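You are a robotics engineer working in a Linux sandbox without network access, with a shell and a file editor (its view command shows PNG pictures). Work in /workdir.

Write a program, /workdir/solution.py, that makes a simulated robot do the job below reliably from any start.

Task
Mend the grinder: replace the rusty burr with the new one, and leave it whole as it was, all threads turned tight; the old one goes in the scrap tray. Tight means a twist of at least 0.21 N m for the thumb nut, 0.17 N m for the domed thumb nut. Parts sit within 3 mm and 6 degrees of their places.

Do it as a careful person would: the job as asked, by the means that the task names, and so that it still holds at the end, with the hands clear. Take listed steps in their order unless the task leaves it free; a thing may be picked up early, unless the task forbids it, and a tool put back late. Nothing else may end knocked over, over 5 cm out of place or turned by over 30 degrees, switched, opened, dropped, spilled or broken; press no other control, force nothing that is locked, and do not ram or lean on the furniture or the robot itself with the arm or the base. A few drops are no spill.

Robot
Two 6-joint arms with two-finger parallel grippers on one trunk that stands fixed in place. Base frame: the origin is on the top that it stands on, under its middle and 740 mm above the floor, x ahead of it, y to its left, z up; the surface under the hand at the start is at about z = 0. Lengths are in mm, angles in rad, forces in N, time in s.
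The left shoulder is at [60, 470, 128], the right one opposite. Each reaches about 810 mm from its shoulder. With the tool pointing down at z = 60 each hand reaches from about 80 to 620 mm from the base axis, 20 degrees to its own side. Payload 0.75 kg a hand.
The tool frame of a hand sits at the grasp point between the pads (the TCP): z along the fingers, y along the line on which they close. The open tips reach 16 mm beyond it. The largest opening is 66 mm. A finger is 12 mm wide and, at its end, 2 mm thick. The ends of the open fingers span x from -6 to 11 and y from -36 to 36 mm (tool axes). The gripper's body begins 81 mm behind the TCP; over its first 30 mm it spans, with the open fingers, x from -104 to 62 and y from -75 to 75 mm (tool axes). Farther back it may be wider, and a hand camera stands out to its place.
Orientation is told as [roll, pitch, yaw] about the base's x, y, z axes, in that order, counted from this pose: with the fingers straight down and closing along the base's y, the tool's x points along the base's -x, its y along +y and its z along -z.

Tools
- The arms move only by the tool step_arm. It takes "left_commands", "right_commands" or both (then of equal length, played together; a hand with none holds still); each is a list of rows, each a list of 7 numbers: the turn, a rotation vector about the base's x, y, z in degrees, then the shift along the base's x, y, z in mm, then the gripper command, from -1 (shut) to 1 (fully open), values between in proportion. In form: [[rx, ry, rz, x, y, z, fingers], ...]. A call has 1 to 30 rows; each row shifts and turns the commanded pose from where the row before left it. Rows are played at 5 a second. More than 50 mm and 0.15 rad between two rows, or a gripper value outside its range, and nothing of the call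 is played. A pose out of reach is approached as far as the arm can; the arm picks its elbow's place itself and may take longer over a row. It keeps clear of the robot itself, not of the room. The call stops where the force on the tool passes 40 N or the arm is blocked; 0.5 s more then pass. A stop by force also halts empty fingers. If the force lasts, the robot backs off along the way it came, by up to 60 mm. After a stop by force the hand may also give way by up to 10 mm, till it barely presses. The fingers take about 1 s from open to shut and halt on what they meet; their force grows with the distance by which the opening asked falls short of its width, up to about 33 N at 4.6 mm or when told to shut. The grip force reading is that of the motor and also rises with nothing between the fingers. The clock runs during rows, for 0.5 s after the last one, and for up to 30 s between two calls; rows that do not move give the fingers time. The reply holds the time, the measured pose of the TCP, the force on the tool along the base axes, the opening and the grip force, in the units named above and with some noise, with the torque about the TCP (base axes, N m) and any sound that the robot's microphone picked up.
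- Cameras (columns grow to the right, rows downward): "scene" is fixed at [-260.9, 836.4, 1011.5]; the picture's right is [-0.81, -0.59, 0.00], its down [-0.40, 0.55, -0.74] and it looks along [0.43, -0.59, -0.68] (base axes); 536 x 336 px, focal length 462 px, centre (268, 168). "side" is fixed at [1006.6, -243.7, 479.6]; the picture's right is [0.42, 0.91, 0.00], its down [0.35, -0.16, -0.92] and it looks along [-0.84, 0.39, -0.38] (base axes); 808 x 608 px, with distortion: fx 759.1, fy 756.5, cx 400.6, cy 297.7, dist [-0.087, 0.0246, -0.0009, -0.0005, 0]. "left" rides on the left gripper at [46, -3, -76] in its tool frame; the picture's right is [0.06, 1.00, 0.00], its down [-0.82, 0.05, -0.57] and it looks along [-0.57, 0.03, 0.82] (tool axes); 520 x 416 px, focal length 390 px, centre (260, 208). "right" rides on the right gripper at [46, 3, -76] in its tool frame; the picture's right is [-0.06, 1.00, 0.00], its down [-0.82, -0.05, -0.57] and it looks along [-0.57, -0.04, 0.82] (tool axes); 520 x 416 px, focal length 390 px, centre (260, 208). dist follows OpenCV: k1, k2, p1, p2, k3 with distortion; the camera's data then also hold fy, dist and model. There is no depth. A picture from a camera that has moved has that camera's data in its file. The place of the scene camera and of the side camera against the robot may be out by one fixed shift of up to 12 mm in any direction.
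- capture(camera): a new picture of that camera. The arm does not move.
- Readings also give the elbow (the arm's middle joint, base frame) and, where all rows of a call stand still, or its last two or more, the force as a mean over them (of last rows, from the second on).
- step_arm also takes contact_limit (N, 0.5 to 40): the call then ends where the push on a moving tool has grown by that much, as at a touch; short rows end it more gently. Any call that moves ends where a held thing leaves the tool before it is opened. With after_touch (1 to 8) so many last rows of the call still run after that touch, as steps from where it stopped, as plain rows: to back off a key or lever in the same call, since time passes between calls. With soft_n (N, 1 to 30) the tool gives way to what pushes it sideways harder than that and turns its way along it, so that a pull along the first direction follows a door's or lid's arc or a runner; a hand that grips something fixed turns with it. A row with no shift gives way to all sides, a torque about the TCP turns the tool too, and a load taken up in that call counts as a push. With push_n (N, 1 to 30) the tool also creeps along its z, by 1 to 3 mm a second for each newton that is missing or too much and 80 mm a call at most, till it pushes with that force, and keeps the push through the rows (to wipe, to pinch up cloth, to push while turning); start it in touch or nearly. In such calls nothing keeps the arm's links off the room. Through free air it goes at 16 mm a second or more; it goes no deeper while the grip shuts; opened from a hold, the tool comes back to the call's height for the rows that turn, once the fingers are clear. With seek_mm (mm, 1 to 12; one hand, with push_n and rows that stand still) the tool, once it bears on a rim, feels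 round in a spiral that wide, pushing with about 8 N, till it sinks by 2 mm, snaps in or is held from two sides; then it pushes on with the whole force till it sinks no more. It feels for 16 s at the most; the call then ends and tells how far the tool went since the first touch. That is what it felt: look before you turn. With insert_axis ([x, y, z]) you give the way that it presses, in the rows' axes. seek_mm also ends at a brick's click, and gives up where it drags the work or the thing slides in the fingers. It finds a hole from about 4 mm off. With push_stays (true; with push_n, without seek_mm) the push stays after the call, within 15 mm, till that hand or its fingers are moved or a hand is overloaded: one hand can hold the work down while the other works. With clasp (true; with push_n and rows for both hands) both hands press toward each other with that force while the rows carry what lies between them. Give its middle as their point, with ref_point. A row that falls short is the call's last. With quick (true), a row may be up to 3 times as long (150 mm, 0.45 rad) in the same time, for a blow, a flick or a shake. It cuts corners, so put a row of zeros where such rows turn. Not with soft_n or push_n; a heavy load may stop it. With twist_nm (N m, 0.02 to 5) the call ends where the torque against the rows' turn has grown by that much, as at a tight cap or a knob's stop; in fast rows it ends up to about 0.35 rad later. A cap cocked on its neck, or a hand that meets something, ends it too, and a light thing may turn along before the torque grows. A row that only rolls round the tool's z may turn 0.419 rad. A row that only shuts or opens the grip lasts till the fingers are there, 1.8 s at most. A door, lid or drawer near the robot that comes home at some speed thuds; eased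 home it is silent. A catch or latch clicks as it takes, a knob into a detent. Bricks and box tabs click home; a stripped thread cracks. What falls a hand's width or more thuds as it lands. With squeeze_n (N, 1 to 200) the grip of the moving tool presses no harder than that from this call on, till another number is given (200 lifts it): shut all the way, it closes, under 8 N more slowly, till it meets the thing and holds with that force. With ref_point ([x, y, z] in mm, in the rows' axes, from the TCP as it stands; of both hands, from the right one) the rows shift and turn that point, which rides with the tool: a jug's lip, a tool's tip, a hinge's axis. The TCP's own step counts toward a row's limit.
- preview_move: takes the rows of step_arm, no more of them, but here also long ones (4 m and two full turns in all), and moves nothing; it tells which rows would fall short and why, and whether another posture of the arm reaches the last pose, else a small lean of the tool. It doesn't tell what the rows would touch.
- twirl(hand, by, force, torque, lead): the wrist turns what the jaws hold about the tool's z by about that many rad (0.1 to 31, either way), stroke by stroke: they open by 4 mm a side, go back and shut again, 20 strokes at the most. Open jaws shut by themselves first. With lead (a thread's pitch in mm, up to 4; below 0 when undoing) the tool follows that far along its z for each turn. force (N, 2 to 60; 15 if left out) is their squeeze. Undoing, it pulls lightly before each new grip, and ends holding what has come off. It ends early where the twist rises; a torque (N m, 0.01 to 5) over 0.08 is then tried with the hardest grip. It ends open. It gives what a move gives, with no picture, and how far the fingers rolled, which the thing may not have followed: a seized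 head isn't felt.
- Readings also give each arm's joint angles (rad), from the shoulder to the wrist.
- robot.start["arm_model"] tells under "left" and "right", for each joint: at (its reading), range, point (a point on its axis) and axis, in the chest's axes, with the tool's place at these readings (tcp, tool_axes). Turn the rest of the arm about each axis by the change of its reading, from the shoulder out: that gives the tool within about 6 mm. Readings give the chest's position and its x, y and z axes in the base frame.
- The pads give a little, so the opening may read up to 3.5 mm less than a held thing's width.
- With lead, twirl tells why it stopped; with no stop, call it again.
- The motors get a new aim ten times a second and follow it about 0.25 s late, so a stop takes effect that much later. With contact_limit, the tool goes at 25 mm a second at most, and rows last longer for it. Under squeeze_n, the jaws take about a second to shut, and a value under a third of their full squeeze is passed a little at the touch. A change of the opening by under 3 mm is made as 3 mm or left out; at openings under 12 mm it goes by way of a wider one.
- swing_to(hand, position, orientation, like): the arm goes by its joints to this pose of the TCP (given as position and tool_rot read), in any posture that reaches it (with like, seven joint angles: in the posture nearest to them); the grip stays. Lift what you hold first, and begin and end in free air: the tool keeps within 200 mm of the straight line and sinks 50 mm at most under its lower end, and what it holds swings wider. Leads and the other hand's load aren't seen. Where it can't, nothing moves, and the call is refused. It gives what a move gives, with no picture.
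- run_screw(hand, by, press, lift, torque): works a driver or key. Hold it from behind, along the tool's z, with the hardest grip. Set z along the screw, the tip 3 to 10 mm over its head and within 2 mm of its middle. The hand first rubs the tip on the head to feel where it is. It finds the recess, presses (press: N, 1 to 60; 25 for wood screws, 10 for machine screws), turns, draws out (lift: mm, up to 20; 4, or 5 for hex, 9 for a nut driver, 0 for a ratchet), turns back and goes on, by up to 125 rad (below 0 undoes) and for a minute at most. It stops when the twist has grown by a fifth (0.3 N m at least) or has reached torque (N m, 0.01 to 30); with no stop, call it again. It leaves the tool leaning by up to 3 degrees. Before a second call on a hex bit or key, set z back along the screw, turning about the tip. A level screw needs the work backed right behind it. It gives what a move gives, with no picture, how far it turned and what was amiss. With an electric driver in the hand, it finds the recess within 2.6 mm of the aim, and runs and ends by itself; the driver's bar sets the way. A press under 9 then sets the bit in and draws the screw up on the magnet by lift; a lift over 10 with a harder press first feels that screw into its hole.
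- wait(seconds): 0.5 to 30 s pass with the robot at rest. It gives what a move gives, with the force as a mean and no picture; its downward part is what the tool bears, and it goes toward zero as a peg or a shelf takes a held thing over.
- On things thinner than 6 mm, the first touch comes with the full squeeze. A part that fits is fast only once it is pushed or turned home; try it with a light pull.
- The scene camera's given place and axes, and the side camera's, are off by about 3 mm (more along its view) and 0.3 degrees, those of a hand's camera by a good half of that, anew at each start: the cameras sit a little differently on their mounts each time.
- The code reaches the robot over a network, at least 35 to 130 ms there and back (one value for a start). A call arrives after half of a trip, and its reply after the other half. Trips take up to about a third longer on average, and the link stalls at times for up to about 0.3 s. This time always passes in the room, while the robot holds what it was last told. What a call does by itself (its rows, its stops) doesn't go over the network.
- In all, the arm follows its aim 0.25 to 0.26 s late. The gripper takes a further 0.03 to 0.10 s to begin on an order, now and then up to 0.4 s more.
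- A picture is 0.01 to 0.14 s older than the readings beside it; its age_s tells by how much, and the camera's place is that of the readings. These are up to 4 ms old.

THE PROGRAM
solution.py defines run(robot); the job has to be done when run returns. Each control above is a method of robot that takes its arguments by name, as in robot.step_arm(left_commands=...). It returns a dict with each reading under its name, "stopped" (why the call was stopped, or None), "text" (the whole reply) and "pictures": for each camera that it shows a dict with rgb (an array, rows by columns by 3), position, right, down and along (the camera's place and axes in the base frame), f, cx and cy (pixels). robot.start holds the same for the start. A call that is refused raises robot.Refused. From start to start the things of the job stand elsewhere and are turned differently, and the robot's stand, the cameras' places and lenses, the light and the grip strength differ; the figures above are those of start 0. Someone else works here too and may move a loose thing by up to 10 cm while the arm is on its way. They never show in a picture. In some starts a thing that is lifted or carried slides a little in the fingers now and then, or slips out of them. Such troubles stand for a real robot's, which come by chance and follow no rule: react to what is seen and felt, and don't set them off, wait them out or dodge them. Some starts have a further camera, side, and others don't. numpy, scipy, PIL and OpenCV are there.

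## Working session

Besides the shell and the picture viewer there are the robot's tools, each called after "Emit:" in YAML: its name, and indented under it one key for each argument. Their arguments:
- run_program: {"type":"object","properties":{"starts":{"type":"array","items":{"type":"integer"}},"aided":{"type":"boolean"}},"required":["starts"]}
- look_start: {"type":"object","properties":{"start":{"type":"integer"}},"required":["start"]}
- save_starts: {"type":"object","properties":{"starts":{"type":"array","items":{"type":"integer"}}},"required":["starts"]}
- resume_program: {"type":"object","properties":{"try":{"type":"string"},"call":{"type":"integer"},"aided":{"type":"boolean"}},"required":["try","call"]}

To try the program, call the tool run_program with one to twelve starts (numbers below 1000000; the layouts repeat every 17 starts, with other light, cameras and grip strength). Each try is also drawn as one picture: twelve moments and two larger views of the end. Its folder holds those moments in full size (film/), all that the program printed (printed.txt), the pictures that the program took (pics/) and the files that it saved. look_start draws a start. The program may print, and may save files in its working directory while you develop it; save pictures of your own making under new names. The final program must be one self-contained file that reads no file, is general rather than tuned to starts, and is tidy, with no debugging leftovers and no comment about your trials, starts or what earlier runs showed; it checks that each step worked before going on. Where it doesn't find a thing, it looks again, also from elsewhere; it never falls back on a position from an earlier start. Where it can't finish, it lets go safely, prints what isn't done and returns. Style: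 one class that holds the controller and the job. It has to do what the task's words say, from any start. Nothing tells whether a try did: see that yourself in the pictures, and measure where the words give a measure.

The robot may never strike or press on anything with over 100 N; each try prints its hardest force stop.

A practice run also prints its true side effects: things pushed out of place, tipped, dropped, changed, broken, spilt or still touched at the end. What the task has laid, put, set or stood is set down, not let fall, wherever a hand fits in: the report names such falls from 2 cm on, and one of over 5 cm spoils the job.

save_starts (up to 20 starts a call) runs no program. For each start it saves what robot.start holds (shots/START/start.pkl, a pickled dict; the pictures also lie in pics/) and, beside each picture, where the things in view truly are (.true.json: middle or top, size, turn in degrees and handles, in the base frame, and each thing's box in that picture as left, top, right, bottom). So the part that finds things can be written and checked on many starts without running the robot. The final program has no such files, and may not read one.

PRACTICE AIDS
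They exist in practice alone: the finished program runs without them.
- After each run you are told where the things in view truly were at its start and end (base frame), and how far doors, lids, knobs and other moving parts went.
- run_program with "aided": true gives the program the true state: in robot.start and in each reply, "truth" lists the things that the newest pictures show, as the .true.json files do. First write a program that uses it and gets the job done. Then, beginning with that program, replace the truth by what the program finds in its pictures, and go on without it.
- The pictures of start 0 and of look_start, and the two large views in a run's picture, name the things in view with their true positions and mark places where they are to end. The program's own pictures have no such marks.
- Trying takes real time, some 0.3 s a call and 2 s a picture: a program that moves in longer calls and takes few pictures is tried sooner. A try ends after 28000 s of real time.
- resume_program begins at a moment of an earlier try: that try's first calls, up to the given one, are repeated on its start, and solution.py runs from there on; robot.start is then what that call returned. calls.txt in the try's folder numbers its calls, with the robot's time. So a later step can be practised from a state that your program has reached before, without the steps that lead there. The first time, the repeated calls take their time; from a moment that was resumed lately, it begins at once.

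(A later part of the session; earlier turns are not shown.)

View /workdir/v/b.png

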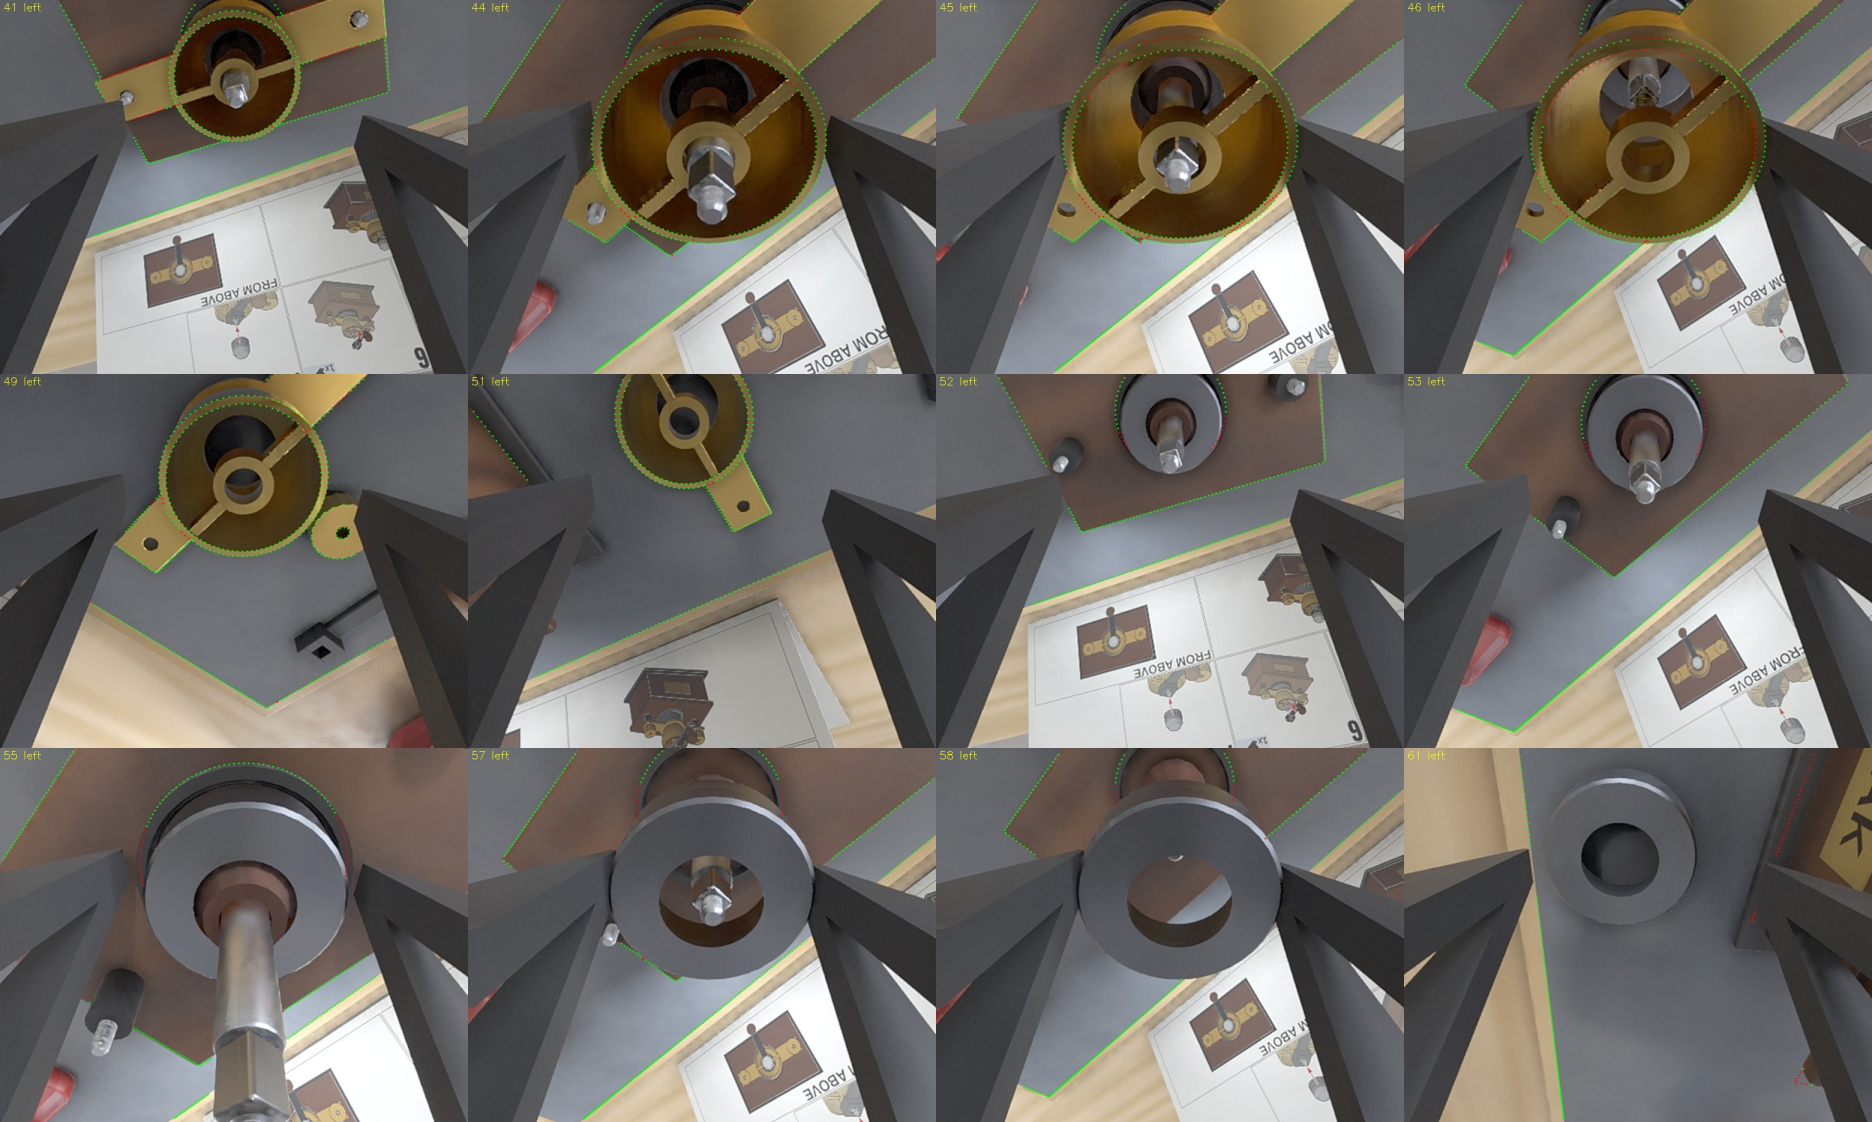

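View /workdir/v/a.png

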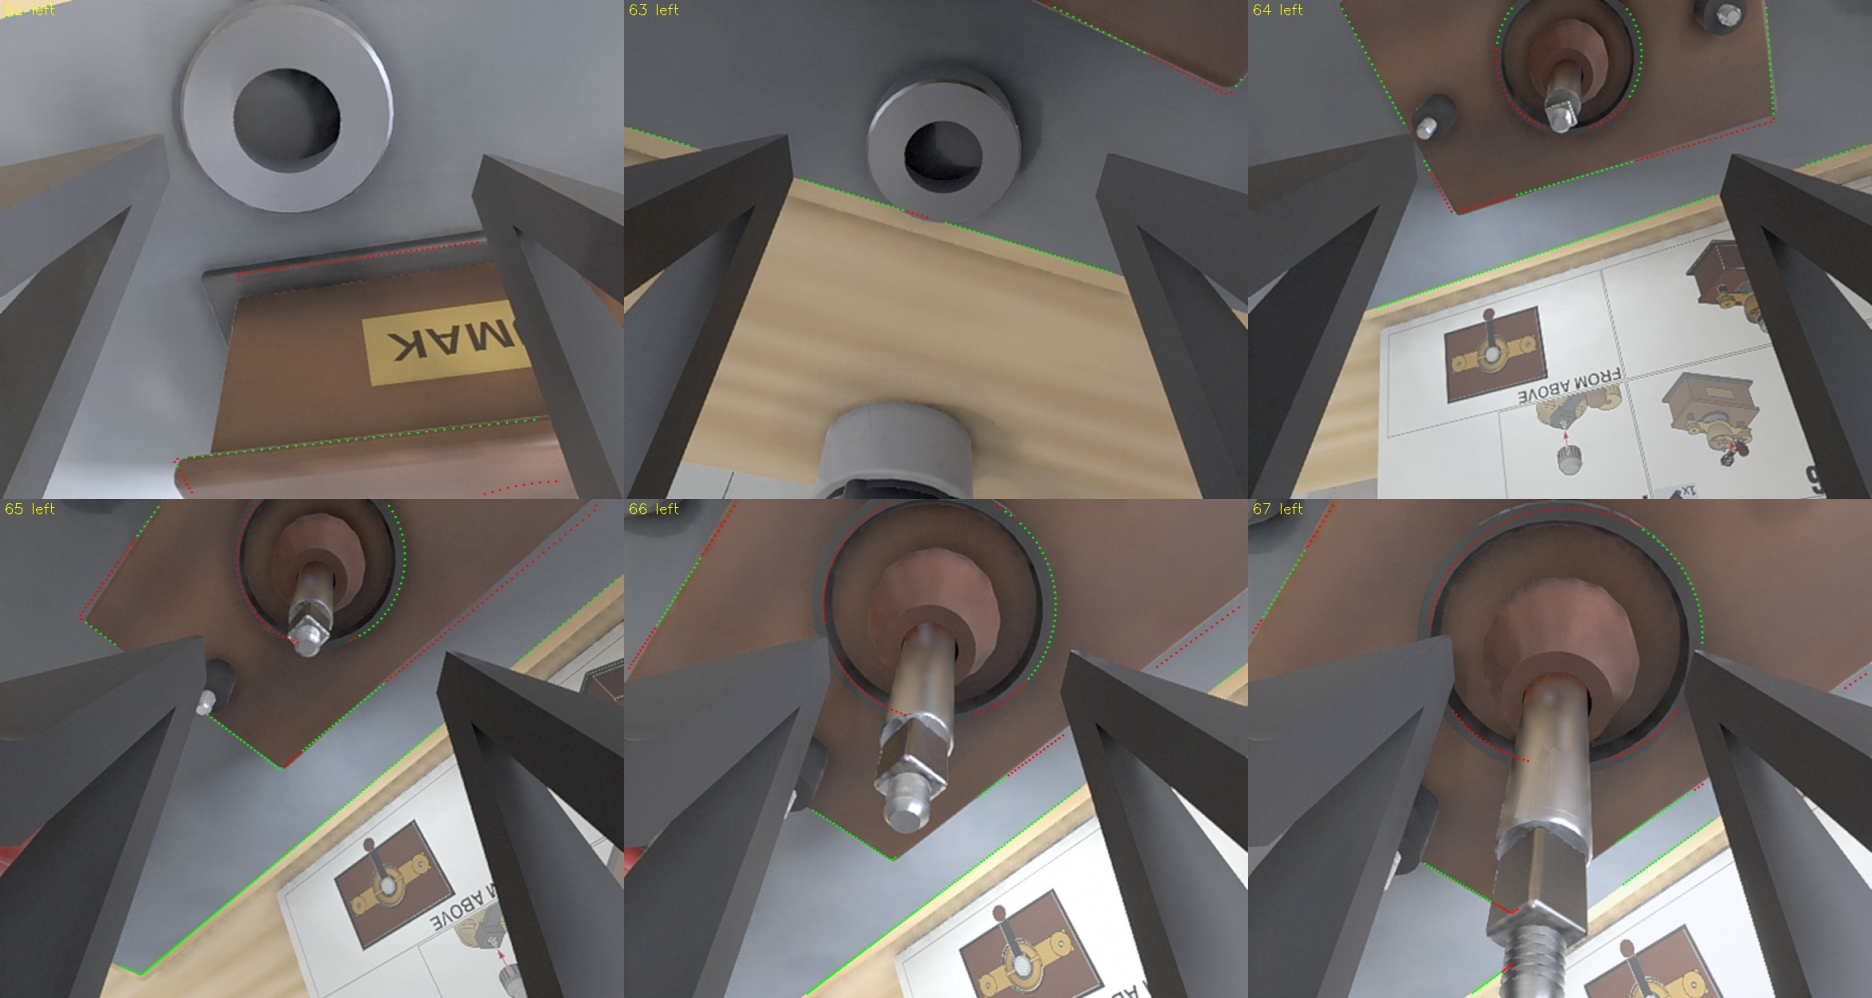

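```bash
cd /workdir && ls && wc -l p*_*.py solution.py dev/*.py && cat p1_geom.py p2_shapes.py p3_models.py
```

```text
__pycache__
build.sh
core.py
dev
m.sh
mont.py
p1_geom.py
p2_shapes.py
p3_models.py
p4_pics.py
p5_arm.py
p6_see.py
pics
runs
shots
solution.py
start0
v
   89 p1_geom.py
  111 p2_shapes.py
   33 p3_models.py
   68 p4_pics.py
  173 p5_arm.py
  168 p6_see.py
   94 solution.py
   28 dev/ba0.py
   59 dev/ba1.py
   51 dev/ba2.py
   83 dev/ba3.py
   51 dev/dbg.py
   27 dev/fr.py
    9 dev/fr2.py
   11 dev/fr3.py
   13 dev/fr4.py
   36 dev/kin.py
   85 dev/vis.py
 1189 total
"""Mend the grinder: take it apart, swap the rusty burr for the new one, and put it together.

The arms' readings are only roughly true, so the hand cameras do the measuring: the edges of a
3-D model of every thing are fitted to each picture, and one Kalman filter keeps the poses of
the things, the error of each arm and the mount of each camera. Lengths are in mm, angles in rad.
"""
from types import SimpleNamespace as Record

import cv2
import numpy as np
from scipy.interpolate import CubicSpline
from scipy.spatial.transform import Rotation

# ---------------------------------------------------------------------------- poses

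UP = np.array([0.0, 0.0, 1.0])
TOOL_DOWN = np.diag([-1.0, 1.0, -1.0])


def turn(vector):
    return Rotation.from_rotvec(vector).as_matrix()


def turn_of(matrix):
    return Rotation.from_matrix(matrix).as_rotvec()


def frame(axes=np.eye(3), place=(0, 0, 0)):
    pose = np.eye(4)
    pose[:3, :3], pose[:3, 3] = axes, place
    return pose


def upright(x, y, z, yaw=0.0):
    return frame(turn(yaw * UP), (x, y, z))


def inverse(pose):
    return frame(pose[:3, :3].T, -pose[:3, :3].T @ pose[:3, 3])


def carry(pose, points):
    return np.asarray(points, float) @ pose[:3, :3].T + pose[:3, 3]


def shifted(pose, by):
    return frame(pose[:3, :3], pose[:3, 3] + by)


def nudged(pose, step):
    """The pose moved by a six-vector: a shift, and a turn about its own origin."""
    return frame(turn(step[3:]) @ pose[:3, :3], pose[:3, 3] + step[:3])


def gap(pose, goal):
    """The six-vector that nudges a pose into the goal."""
    return np.r_[goal[:3, 3] - pose[:3, 3], turn_of(goal[:3, :3] @ pose[:3, :3].T)]


def unit(vectors):
    vectors = np.asarray(vectors, float)
    return vectors / np.maximum(np.linalg.norm(vectors, axis=-1, keepdims=True), 1e-9)


def wrap(angle, period=2 * np.pi):
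    return (angle + period / 2) % period - period / 2


def bearing(vector):
    return np.arctan2(vector[1], vector[0])


def heading(angle):
    return np.array([np.cos(angle), np.sin(angle), 0.0])


def yaw_of(pose):
    return bearing(pose[:3, 1]) - np.pi / 2


def tilt_of(pose):
    return np.arccos(np.clip(pose[2, 2], -1, 1))


def spread(xy=0.0, z=0.0, tilt=0.0, yaw=0.0):
    """Covariance of a pose from its standard deviations in mm and degrees."""
    return np.diag(np.r_[xy, xy, z, np.radians([tilt, tilt, yaw])] ** 2)


# ---------------------------------------------------------------------------- shapes

# How the inner side of an edge differs from its outer side, as (lightness, warmth of colour).
ANY, LIGHT, DARK, WARM, COLD = range(5)
CONTRAST = np.array([(0, 0), (1, 0), (-1, 0), (0, 1), (0, -1)], float)


def line(start, end, outward, contrast=ANY):
    return "line", contrast, np.array(start, float), np.array(end, float), np.array(outward, float)


def circle(radius, z, contrast=ANY, x=0, y=0):
    """A level circle; a negative radius is the rim of a hole."""
    return "circle", contrast, np.array([x, y, z], float), radius


def flank(low, high, contrast=ANY, x=0, y=0):
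    """The two outlines of a cone between two (radius, z) pairs."""
    return "flank", contrast, np.array([x, y, 0.0]), low, high


def rectangle(half_x, half_y, z, contrast=ANY, y=0, side=1):
    corners = [(-half_x, y - half_y, z), (half_x, y - half_y, z), (half_x, y + half_y, z), (-half_x, y + half_y, z)]
    return [line(corners[i], corners[(i + 1) % 4], side * heading((i - 1) * np.pi / 2), contrast) for i in range(4)]


def dome(profile, contrast=ANY, x=0, y=0):
    """The outline of a smooth round body given by its (radius, z) profile."""
    return "dome", contrast, np.array([x, y, 0.0]), np.array(profile, float)


def block(half_x, half_y, low, high, y=0):
    return "block", np.array([-half_x, y - half_y, low]), np.array([half_x, y + half_y, high])


def drum(radius, low, high, x=0, y=0):
    return "drum", np.array([x, y]), radius, low, high


def trace(edge, eye, step):
    """Points along an edge as seen from the eye, with its direction and outward side at each."""
    kind, _, at, *rest = edge
    if kind == "line":
        count = max(2, int(np.linalg.norm(rest[0] - at) / step))
        points = at + np.outer((np.arange(count) + 0.5) / count, rest[0] - at)
        return points, np.tile(unit(rest[0] - at), (count, 1)), np.tile(rest[1], (count, 1))
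    if kind == "circle":
        angles = np.linspace(0, 2 * np.pi, max(10, int(2 * np.pi * abs(rest[0]) / step)), endpoint=False)
        radial = np.c_[np.cos(angles), np.sin(angles), 0 * angles]
        return at + abs(rest[0]) * radial, np.cross(UP, radial), np.sign(rest[0]) * radial
    eye = eye - at
    if kind == "flank":
        count = max(2, int(np.hypot(*np.subtract(*rest)) / step))
        share = (np.arange(count) + 0.5) / count
        radius, z = (rest[0] + np.outer(share, np.subtract(rest[1], rest[0]))).T
        slope = np.full(count, (rest[1][0] - rest[0][0]) / (rest[1][1] - rest[0][1]))
    else:
        knots = np.arange(len(rest[0]))
        fine = np.linspace(0, knots[-1], 400)
        curve = CubicSpline(knots, rest[0])
        (radius, z), rate = curve(fine).T, curve(fine, 1)
        slope = rate[:, 0] / np.maximum(rate[:, 1], 1e-6)
    cosine = (radius + slope * (eye[2] - z)) / max(np.hypot(*eye[:2]), 1e-6)
    keep = np.abs(cosine) < 1
    radius, z, slope, cosine = radius[keep], z[keep], slope[keep], cosine[keep]
    angles = bearing(eye) + np.r_[-np.arccos(cosine), np.arccos(cosine)[::-1]]
    radius, z, slope = (np.r_[v, v[::-1]][:, None] for v in (radius, z, slope))
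    radial = np.c_[np.cos(angles), np.sin(angles), 0 * angles]
    points, outward = radius * radial + z * UP, unit(radial - slope * UP)
    along = unit(np.cross(outward, eye - points))
    keep = slice(None)
    if kind == "dome":
        walked = np.cumsum(np.linalg.norm(np.diff(points, axis=0, prepend=points[:1]), axis=1))
        keep = np.unique(walked // step, return_index=True)[1]
    return (at + points)[keep], along[keep], outward[keep]


def hidden(solids, points, eye):
    """Which points have one of the solids between them and the eye."""
    reach = np.linalg.norm(eye - points, axis=1)
    rays = unit(eye - points)
    rays[np.abs(rays) < 1e-9] = 1e-9
    blocked = np.zeros(len(points), bool)
    for kind, *size in solids:
        if kind == "block":
            a, b = (size[0] - points) / rays, (size[1] - points) / rays
            enter, leave = np.minimum(a, b).max(1), np.maximum(a, b).min(1)
        else:
            centre, radius, low, high = size
            off, level = points[:, :2] - centre, (rays[:, :2] ** 2).sum(1)
            middle = -(off * rays[:, :2]).sum(1)
            half = np.sqrt(np.maximum(middle ** 2 - level * ((off ** 2).sum(1) - radius ** 2), 0))
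            a, b = (low - points[:, 2]) / rays[:, 2], (high - points[:, 2]) / rays[:, 2]
            enter = np.maximum((middle - half) / level, np.minimum(a, b))
            leave = np.minimum((middle + half) / level, np.maximum(a, b))
        blocked |= np.minimum(leave, reach) > np.maximum(enter, 0) + 0.3
    return blocked


def finger_edges(opening):
    """The straight outlines of both fingers, in the tool's frame."""
    edges = []
    for side in (-1, 1):
        def spot(x, out, z):
            return x, side * (opening / 2 + out), z
        edges += [line(spot(-1.9, 0.2, 17.1), spot(-17.1, 4.45, -25), (-1, 0, 0)),
                  line(spot(7.0, 0.2, 17.1), spot(-1.9, 0.2, 17.1), (0, -side, 0)),
                  line(spot(8.2, 1.6, 17.1), spot(13.5, 13.9, -10), (1, 0, 0))]
    return edges


BOARD_TOP = 12.0
LID_TOP = 90.0
STUD_X = 64.0

SHAPES = {
    "board": Record(edges=rectangle(390, 145.3, 0, WARM, side=-1), solids=[]),
    "tray": Record(edges=rectangle(55, 45, 20, WARM), solids=[]),
    "body": Record(
        edges=rectangle(83.6, 55.6, -1, WARM) + rectangle(78, 50, -75, WARM) + [circle(31.7, 0.3, COLD)],
        solids=[block(82, 54, -8, -1.5), block(77, 49, -78, -1.5), drum(6, 0, 83),
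                drum(8, 0, 20, x=STUD_X), drum(8, 0, 20, x=-STUD_X)]),
    "burr": Record(edges=[], solids=[drum(15, 0, 12), drum(10, 12, 25.5)]),
    "ring": Record(edges=[], solids=[drum(26.5, 0, 19.5)]),
    "hopper": Record(
        edges=[circle(29.05, 40), circle(-26.7, 40, LIGHT)] + rectangle(76.7, 13.2, 4, WARM),
        solids=[drum(28, 0, 39.5), block(76, 12.5, 0, 3.5)]),
    "nut": Record(edges=[circle(14.1, 17), circle(-3, 17, LIGHT)], solids=[drum(13.3, 0, 16.5)]),
    "crank": Record(edges=[], solids=[block(11, 11, 0, 11.5), block(8, 35, 3, 8, y=-43), drum(11.5, 8, 36, y=-70)]),
    "cap": Record(edges=[], solids=[drum(12.5, 0, 20)]),
}

# Every part of the grinder: its shape, and its seat as seen from the middle of the lid.
PARTS = {
    "rusty burr": ("burr", (0, 0, 0)),
    "new burr": ("burr", (0, 0, 0)),
    "ring": ("ring", (0, 0, 0)),
    "hopper": ("hopper", (0, 0, 20)),
    "first nut": ("nut", (-STUD_X, 0, 24)),
    "second nut": ("nut", (STUD_X, 0, 24)),
    "crank": ("crank", (0, 0, 64)),
    "domed nut": ("cap", (0, 0, 76)),
}
```

```bash
cd /workdir && cat p4_pics.py p5_arm.py
```

```text
# ---------------------------------------------------------------------------- pictures

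def develop(picture):
    """A picture as lightness and warmth of colour, whose steps a colour cast leaves alone."""
    rgb = picture["rgb"].astype(np.float32)
    layers = np.dstack([0.25 * np.sqrt(rgb.mean(2) + 4), np.log((rgb[..., 0] + 14) / (rgb[..., 2] + 14))])
    return Record(rgb=rgb, layers=cv2.GaussianBlur(layers, (0, 0), 0.8), f=picture["f"],
                  centre=np.array([picture["cx"], picture["cy"]]) - 0.5, size=np.array(rgb.shape[1::-1]), maps={})


def project(view, camera, points):
    local = carry(inverse(camera), points)
    return view.f * local[..., :2] / np.maximum(local[..., 2:], 1e-3) + view.centre


def sample(image, pixels):
    pixels = pixels.astype(np.float32)
    return cv2.remap(image, pixels[..., 0], pixels[..., 1], cv2.INTER_LINEAR, borderMode=cv2.BORDER_REPLICATE)


def step_strength(steps, contrast):
    """Size of steps in (lightness, warmth), and whether they have the expected sense."""
    size = np.hypot(steps[..., 0], steps[..., 1])
    return size, ((steps * contrast).sum(-1) >= 0.25 * size * np.abs(contrast).sum(-1))


def crossings(view, seen, reach):
    """Offset and strength of the picture's edges along the normal through each model point."""
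    offsets = np.arange(-reach - 2, reach + 3)
    pixels = seen.pixels[:, None] + offsets[:, None] * seen.normals[:, None]
    sideways = 1.5 * seen.normals[:, None, ::-1] * (-1, 1)
    profile = sum(sample(view.layers, pixels + k * sideways) for k in (-1, 0, 1)) / 3
    size, right_sense = step_strength(profile[:, :-2] - profile[:, 2:], CONTRAST[seen.contrast][:, None])
    before, here, after = size[:, :-2], size[:, 1:-1], size[:, 2:]
    peak = (here >= before) & (here > after) & right_sense[:, 1:-1]
    fraction = np.clip(0.5 * (before - after) / np.minimum(before - 2 * here + after, -1e-6), -0.5, 0.5)
    return offsets[2:-2] + fraction, np.where(peak, np.clip((here - 0.03) / 0.15, 0, 1), 0)


def edge_map(view, direction, contrast, margin):
    """How well each pixel's surroundings show an edge facing one of 16 directions."""
    if (direction, contrast, margin) not in view.maps:
        if "slopes" not in view.maps:
            view.maps["slopes"] = [cv2.Sobel(view.layers, cv2.CV_32F, *order) / 4 for order in ((1, 0), (0, 1))]
        across, down = view.maps["slopes"]
        c, s = heading(direction * np.pi / 8)[:2].astype(np.float32)
        size, right_sense = step_strength(-c * across - s * down, CONTRAST[contrast].astype(np.float32))
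        purity = size ** 2 / ((across ** 2 + down ** 2).sum(2) + 1e-6)
        score = np.clip((size - 0.04) / 0.15, 0, 1) * purity ** 4 * right_sense
        score = cv2.GaussianBlur(cv2.dilate(score, np.ones((3, 3), np.uint8)), (0, 0), 1.0)
        view.maps[direction, contrast, margin] = np.pad(score - cv2.blur(score, (25, 25)) / 2, margin)
    return view.maps[direction, contrast, margin]


def slide(view, seen, reach):
    """The shift in pixels at which the model points lie best on edges, and their summed score."""
    total = np.zeros((reach + 1, reach + 1), np.float32)
    directions = np.round(bearing(seen.normals.T) * 8 / np.pi).astype(int) % 16
    for (u, v), direction, contrast in zip(np.round(seen.pixels).astype(int), directions, seen.contrast):
        total += edge_map(view, direction, contrast, reach)[v:v + 2 * reach + 1:2, u:u + 2 * reach + 1:2]
    row, column = np.unravel_index(total.argmax(), total.shape)
    return 2.0 * np.array([column, row]) - reach, total[row, column]


def subset(seen, keep):
    return Record(**{key: value[keep] for key, value in vars(seen).items()})


# ---------------------------------------------------------------------------- the robot

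HANDS = ("left", "right")
JOINTS = [0, 1, 3, 4, 5, 6]
SAG = np.array([0, 10, 12, 0, -3, 0]) * 1e-3
DROOP = np.array([(2, 0, 8), (0, -0.018, 0)])
FULL_OPENING = 66.0
ARM_LENGTH = 606.0
HAND_LENGTH = 200.0


class GrinderRepair:
    """Controller of both arms, the model of the scene, and the job itself."""

    def __init__(self, robot):
        self.robot = robot
        self.reply = robot.start
        self.arms = {hand: self.describe_arm(hand) for hand in HANDS}
        self.things = {}
        self.covariance = np.zeros((0, 0))
        for hand in HANDS:
            picture = robot.start["pictures"][hand]
            axes = Rotation.from_matrix(np.array([picture[k] for k in ("right", "down", "along")]).T).as_matrix()
            mount = inverse(self.reading(hand)) @ frame(axes, picture["position"])
            self.enter(hand, None, None, frame(), spread(4, 3, 2.5, 1.5))
            self.enter(hand + " camera", None, hand, mount, spread(2, 2, 0.2, 0.2))
            self.enter(hand + " fingers", Record(edges=finger_edges(FULL_OPENING), solids=[]), hand, frame())

    # ------------------------------------------------------------------------ kinematics

    def describe_arm(self, hand):
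        model, chest = self.reply["arm_model"][hand], np.array(self.reply["chest position"])
        points = np.array(model["point"])[JOINTS] + chest
        axes = Rotation.from_matrix(np.array(model["tool_axes"]).T).as_matrix()
        aim = frame(turn(yaw_of(self.reading(hand)) * UP) @ TOOL_DOWN, self.reading(hand)[:3, 3] + 6 * UP)
        return Record(angles=np.array(model["at"])[JOINTS], limits=np.array(model["range"])[JOINTS],
                      points=points, axes=unit(np.array(model["axis"])[JOINTS]), shoulder=points[1],
                      tool=frame(axes, model["tcp"] + chest), aim=aim, opening=FULL_OPENING,
                      slack=np.zeros(6), last_look=self.reading(hand))

    def reading(self, hand):
        """The pose of the tool as the motors tell it."""
        axes = Rotation.from_euler("xyz", self.reply[hand + "_tool_rot"]).as_matrix() @ TOOL_DOWN
        return frame(axes, self.reply[hand + "_position"])

    def forward(self, hand, angles):
        """Tool pose and Jacobian at these joint angles."""
        arm, pose, axes, points = self.arms[hand], frame(), [], []
        for point, axis, change in zip(arm.points, arm.axes, angles - arm.angles):
            axes.append(pose[:3, :3] @ axis)
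            points.append(carry(pose, point))
            swing = turn(axis * change)
            pose = pose @ frame(swing, point - swing @ point)
        pose = pose @ arm.tool
        return pose, np.vstack([np.cross(axes, pose[:3, 3] - points).T, np.transpose(axes)])

    def joint_angles(self, hand, pose):
        """The joint angles for a pose near the present one."""
        angles = np.array(self.reply[hand + "_joint angles"])[JOINTS]
        weights = np.repeat([1, HAND_LENGTH], 3)
        for _ in range(6):
            now, jacobian = self.forward(hand, angles)
            jacobian = jacobian * weights[:, None]
            angles = angles + np.linalg.solve(jacobian.T @ jacobian + 25 * np.eye(6), jacobian.T @ (gap(now, pose) * weights))
        return angles

    def azimuth(self, hand, place):
        return bearing(np.asarray(place)[:2] - self.arms[hand].shoulder[:2])

    def twist(self, hand, pose):
        """How far the wrist is rolled from its middle at this pose."""
        return wrap(yaw_of(pose) - self.azimuth(hand, pose[:3, 3]))

    def stretch(self, hand, pose):
        """Distance from the shoulder to the wrist at this true tool pose."""
        wrist = carry(self.as_read(hand, pose), (0, 0, -HAND_LENGTH))
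        return np.linalg.norm(wrist - self.arms[hand].shoulder)

    def arm_error(self, hand, place):
        """The arm's error as a six-vector; it turns with the arm about the shoulder."""
        axes = turn(self.azimuth(hand, place) * UP)
        return (gap(frame(), self.things[hand].pose).reshape(2, 3) @ axes.T).ravel()

    def as_read(self, hand, pose):
        """What the motors tell when the tool truly has this pose."""
        return nudged(pose, -self.arm_error(hand, pose[:3, 3]))

    def jacobian(self, hand):
        return self.forward(hand, np.array(self.reply[hand + "_joint angles"])[JOINTS])[1]

    def dead_band(self, hand):
        """How far each joint's aim may lead before the joint follows; the shoulder's grows with its load."""
        reach = np.linalg.norm(self.reading(hand)[:2, 3] - self.arms[hand].shoulder[:2])
        return np.array([3, 5 + 0.031 * reach, 8, 3, 4.5, 4]) * 1e-3

    def eased(self, hand):
        """The aim that keeps the arm where it is, with no joint straining against its friction."""
        return nudged(self.arms[hand].aim, -self.jacobian(hand) @ self.arms[hand].slack)

    def height(self, hand):
        return self.where(hand)[2, 3]

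    def width(self, hand):
        return self.reply[hand + "_grip_width"]

    # ------------------------------------------------------------------------ moving

    def play(self, hand, poses=(), opening=None, rest=0, **options):
        """Lead the arm's aim through the poses, one a row; returns why it stopped, if it did."""
        arm = self.arms[hand]
        arm.opening = arm.opening if opening is None else opening
        grip = float(np.clip(2 * arm.opening / FULL_OPENING - 1, -1, 1))
        poses = [arm.aim, *poses]
        poses += poses[-1:] * rest
        for first in range(0, len(poses) - 1, 30):
            batch = poses[first:first + 31]
            steps = [gap(a, b) for a, b in zip(batch, batch[1:])]
            rows = [[*np.degrees(s[3:]).tolist(), *s[:3].tolist(), grip] for s in steps]
            before = self.reading(hand)
            self.reply = self.robot.step_arm(**{hand + "_commands": rows}, **options)
            if self.reply["stopped"]:
                arm.aim, arm.slack = self.reading(hand), SAG.copy()
                return self.reply["stopped"]
            angles = [self.joint_angles(hand, pose) for pose in (batch[-1], batch[0], self.reading(hand), before)]
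            band = self.dead_band(hand)
            arm.aim, arm.slack = batch[-1], np.clip(arm.slack + np.dot((1, -1, -1, 1), angles), -band, band)
        return None

    def path(self, hand, start, goal, pace):
        """Poses along a straight line, turning the way that the wrist's range allows."""
        swing = sum(sign * (self.twist(hand, pose) + self.azimuth(hand, pose[:3, 3])) for sign, pose in ((1, goal), (-1, start)))
        rest = turn_of(turn(-swing * UP) @ goal[:3, :3] @ start[:3, :3].T)
        shift = goal[:3, 3] - start[:3, 3]
        count = int(max(np.linalg.norm(shift) / pace, (abs(swing) + np.linalg.norm(rest)) / 0.14)) + 1
        return [frame(turn(s * swing * UP) @ turn(s * rest) @ start[:3, :3], start[:3, 3] + s * shift)
                for s in np.arange(1, count + 1) / count]

    def move(self, hand, *goals, pace=30, opening=None):
        """Pass through these true tool poses, to within some millimetres."""
        poses = [self.arms[hand].aim]
        for goal in goals:
            axes = turn(self.azimuth(hand, goal[:3, 3]) * UP)
            aim = nudged(self.as_read(hand, goal), (DROOP @ axes.T).ravel())
            poses += self.path(hand, poses[-1], aim, pace)
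        return self.play(hand, poses[1:], opening)

    def glide(self, hand, goal, pace=5, **options):
        """Go straight to a true pose close by, first taking up the dead band of each joint that has to move."""
        arm = self.arms[hand]
        need = self.joint_angles(hand, self.as_read(hand, goal)) - self.joint_angles(hand, self.reading(hand))
        take_up = np.clip(need / 0.002, -1, 1) ** 2 * (np.sign(need) * self.dead_band(hand) - arm.slack)
        start = nudged(arm.aim, self.jacobian(hand) @ (0.85 * take_up))
        aim = nudged(start, gap(self.where(hand), goal))
        return self.play(hand, self.path(hand, start, aim, pace), rest=1, **options)

    def settle(self, hand, goal, level=0.5, height=1.5, pace=8):
        """Bring the tool to a true pose close by; returns why it stopped, if it did."""
        for _ in range(6):
            miss = gap(self.where(hand), goal)
            if np.hypot(*miss[:2]) < level and abs(miss[2]) < height and np.linalg.norm(miss[3:]) < 0.01 + 0.01 * level:
                break
            stop = self.glide(hand, goal, pace)
            if stop:
                return stop
        return None

    def ease(self, hand, opening=None, **options):
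        return self.play(hand, [self.eased(hand)], opening, **options)

    def roll(self, hand, by, opening=None, step=0.41, **options):
        """Open or shut the fingers, then roll about the tool's axis; a positive angle undoes a nut."""
        aim, count = self.arms[hand].aim, int(abs(by) / step) + 1
        return self.play(hand, [aim @ upright(0, 0, 0, -by * i / count) for i in range(count + 1)], opening, **options)
```

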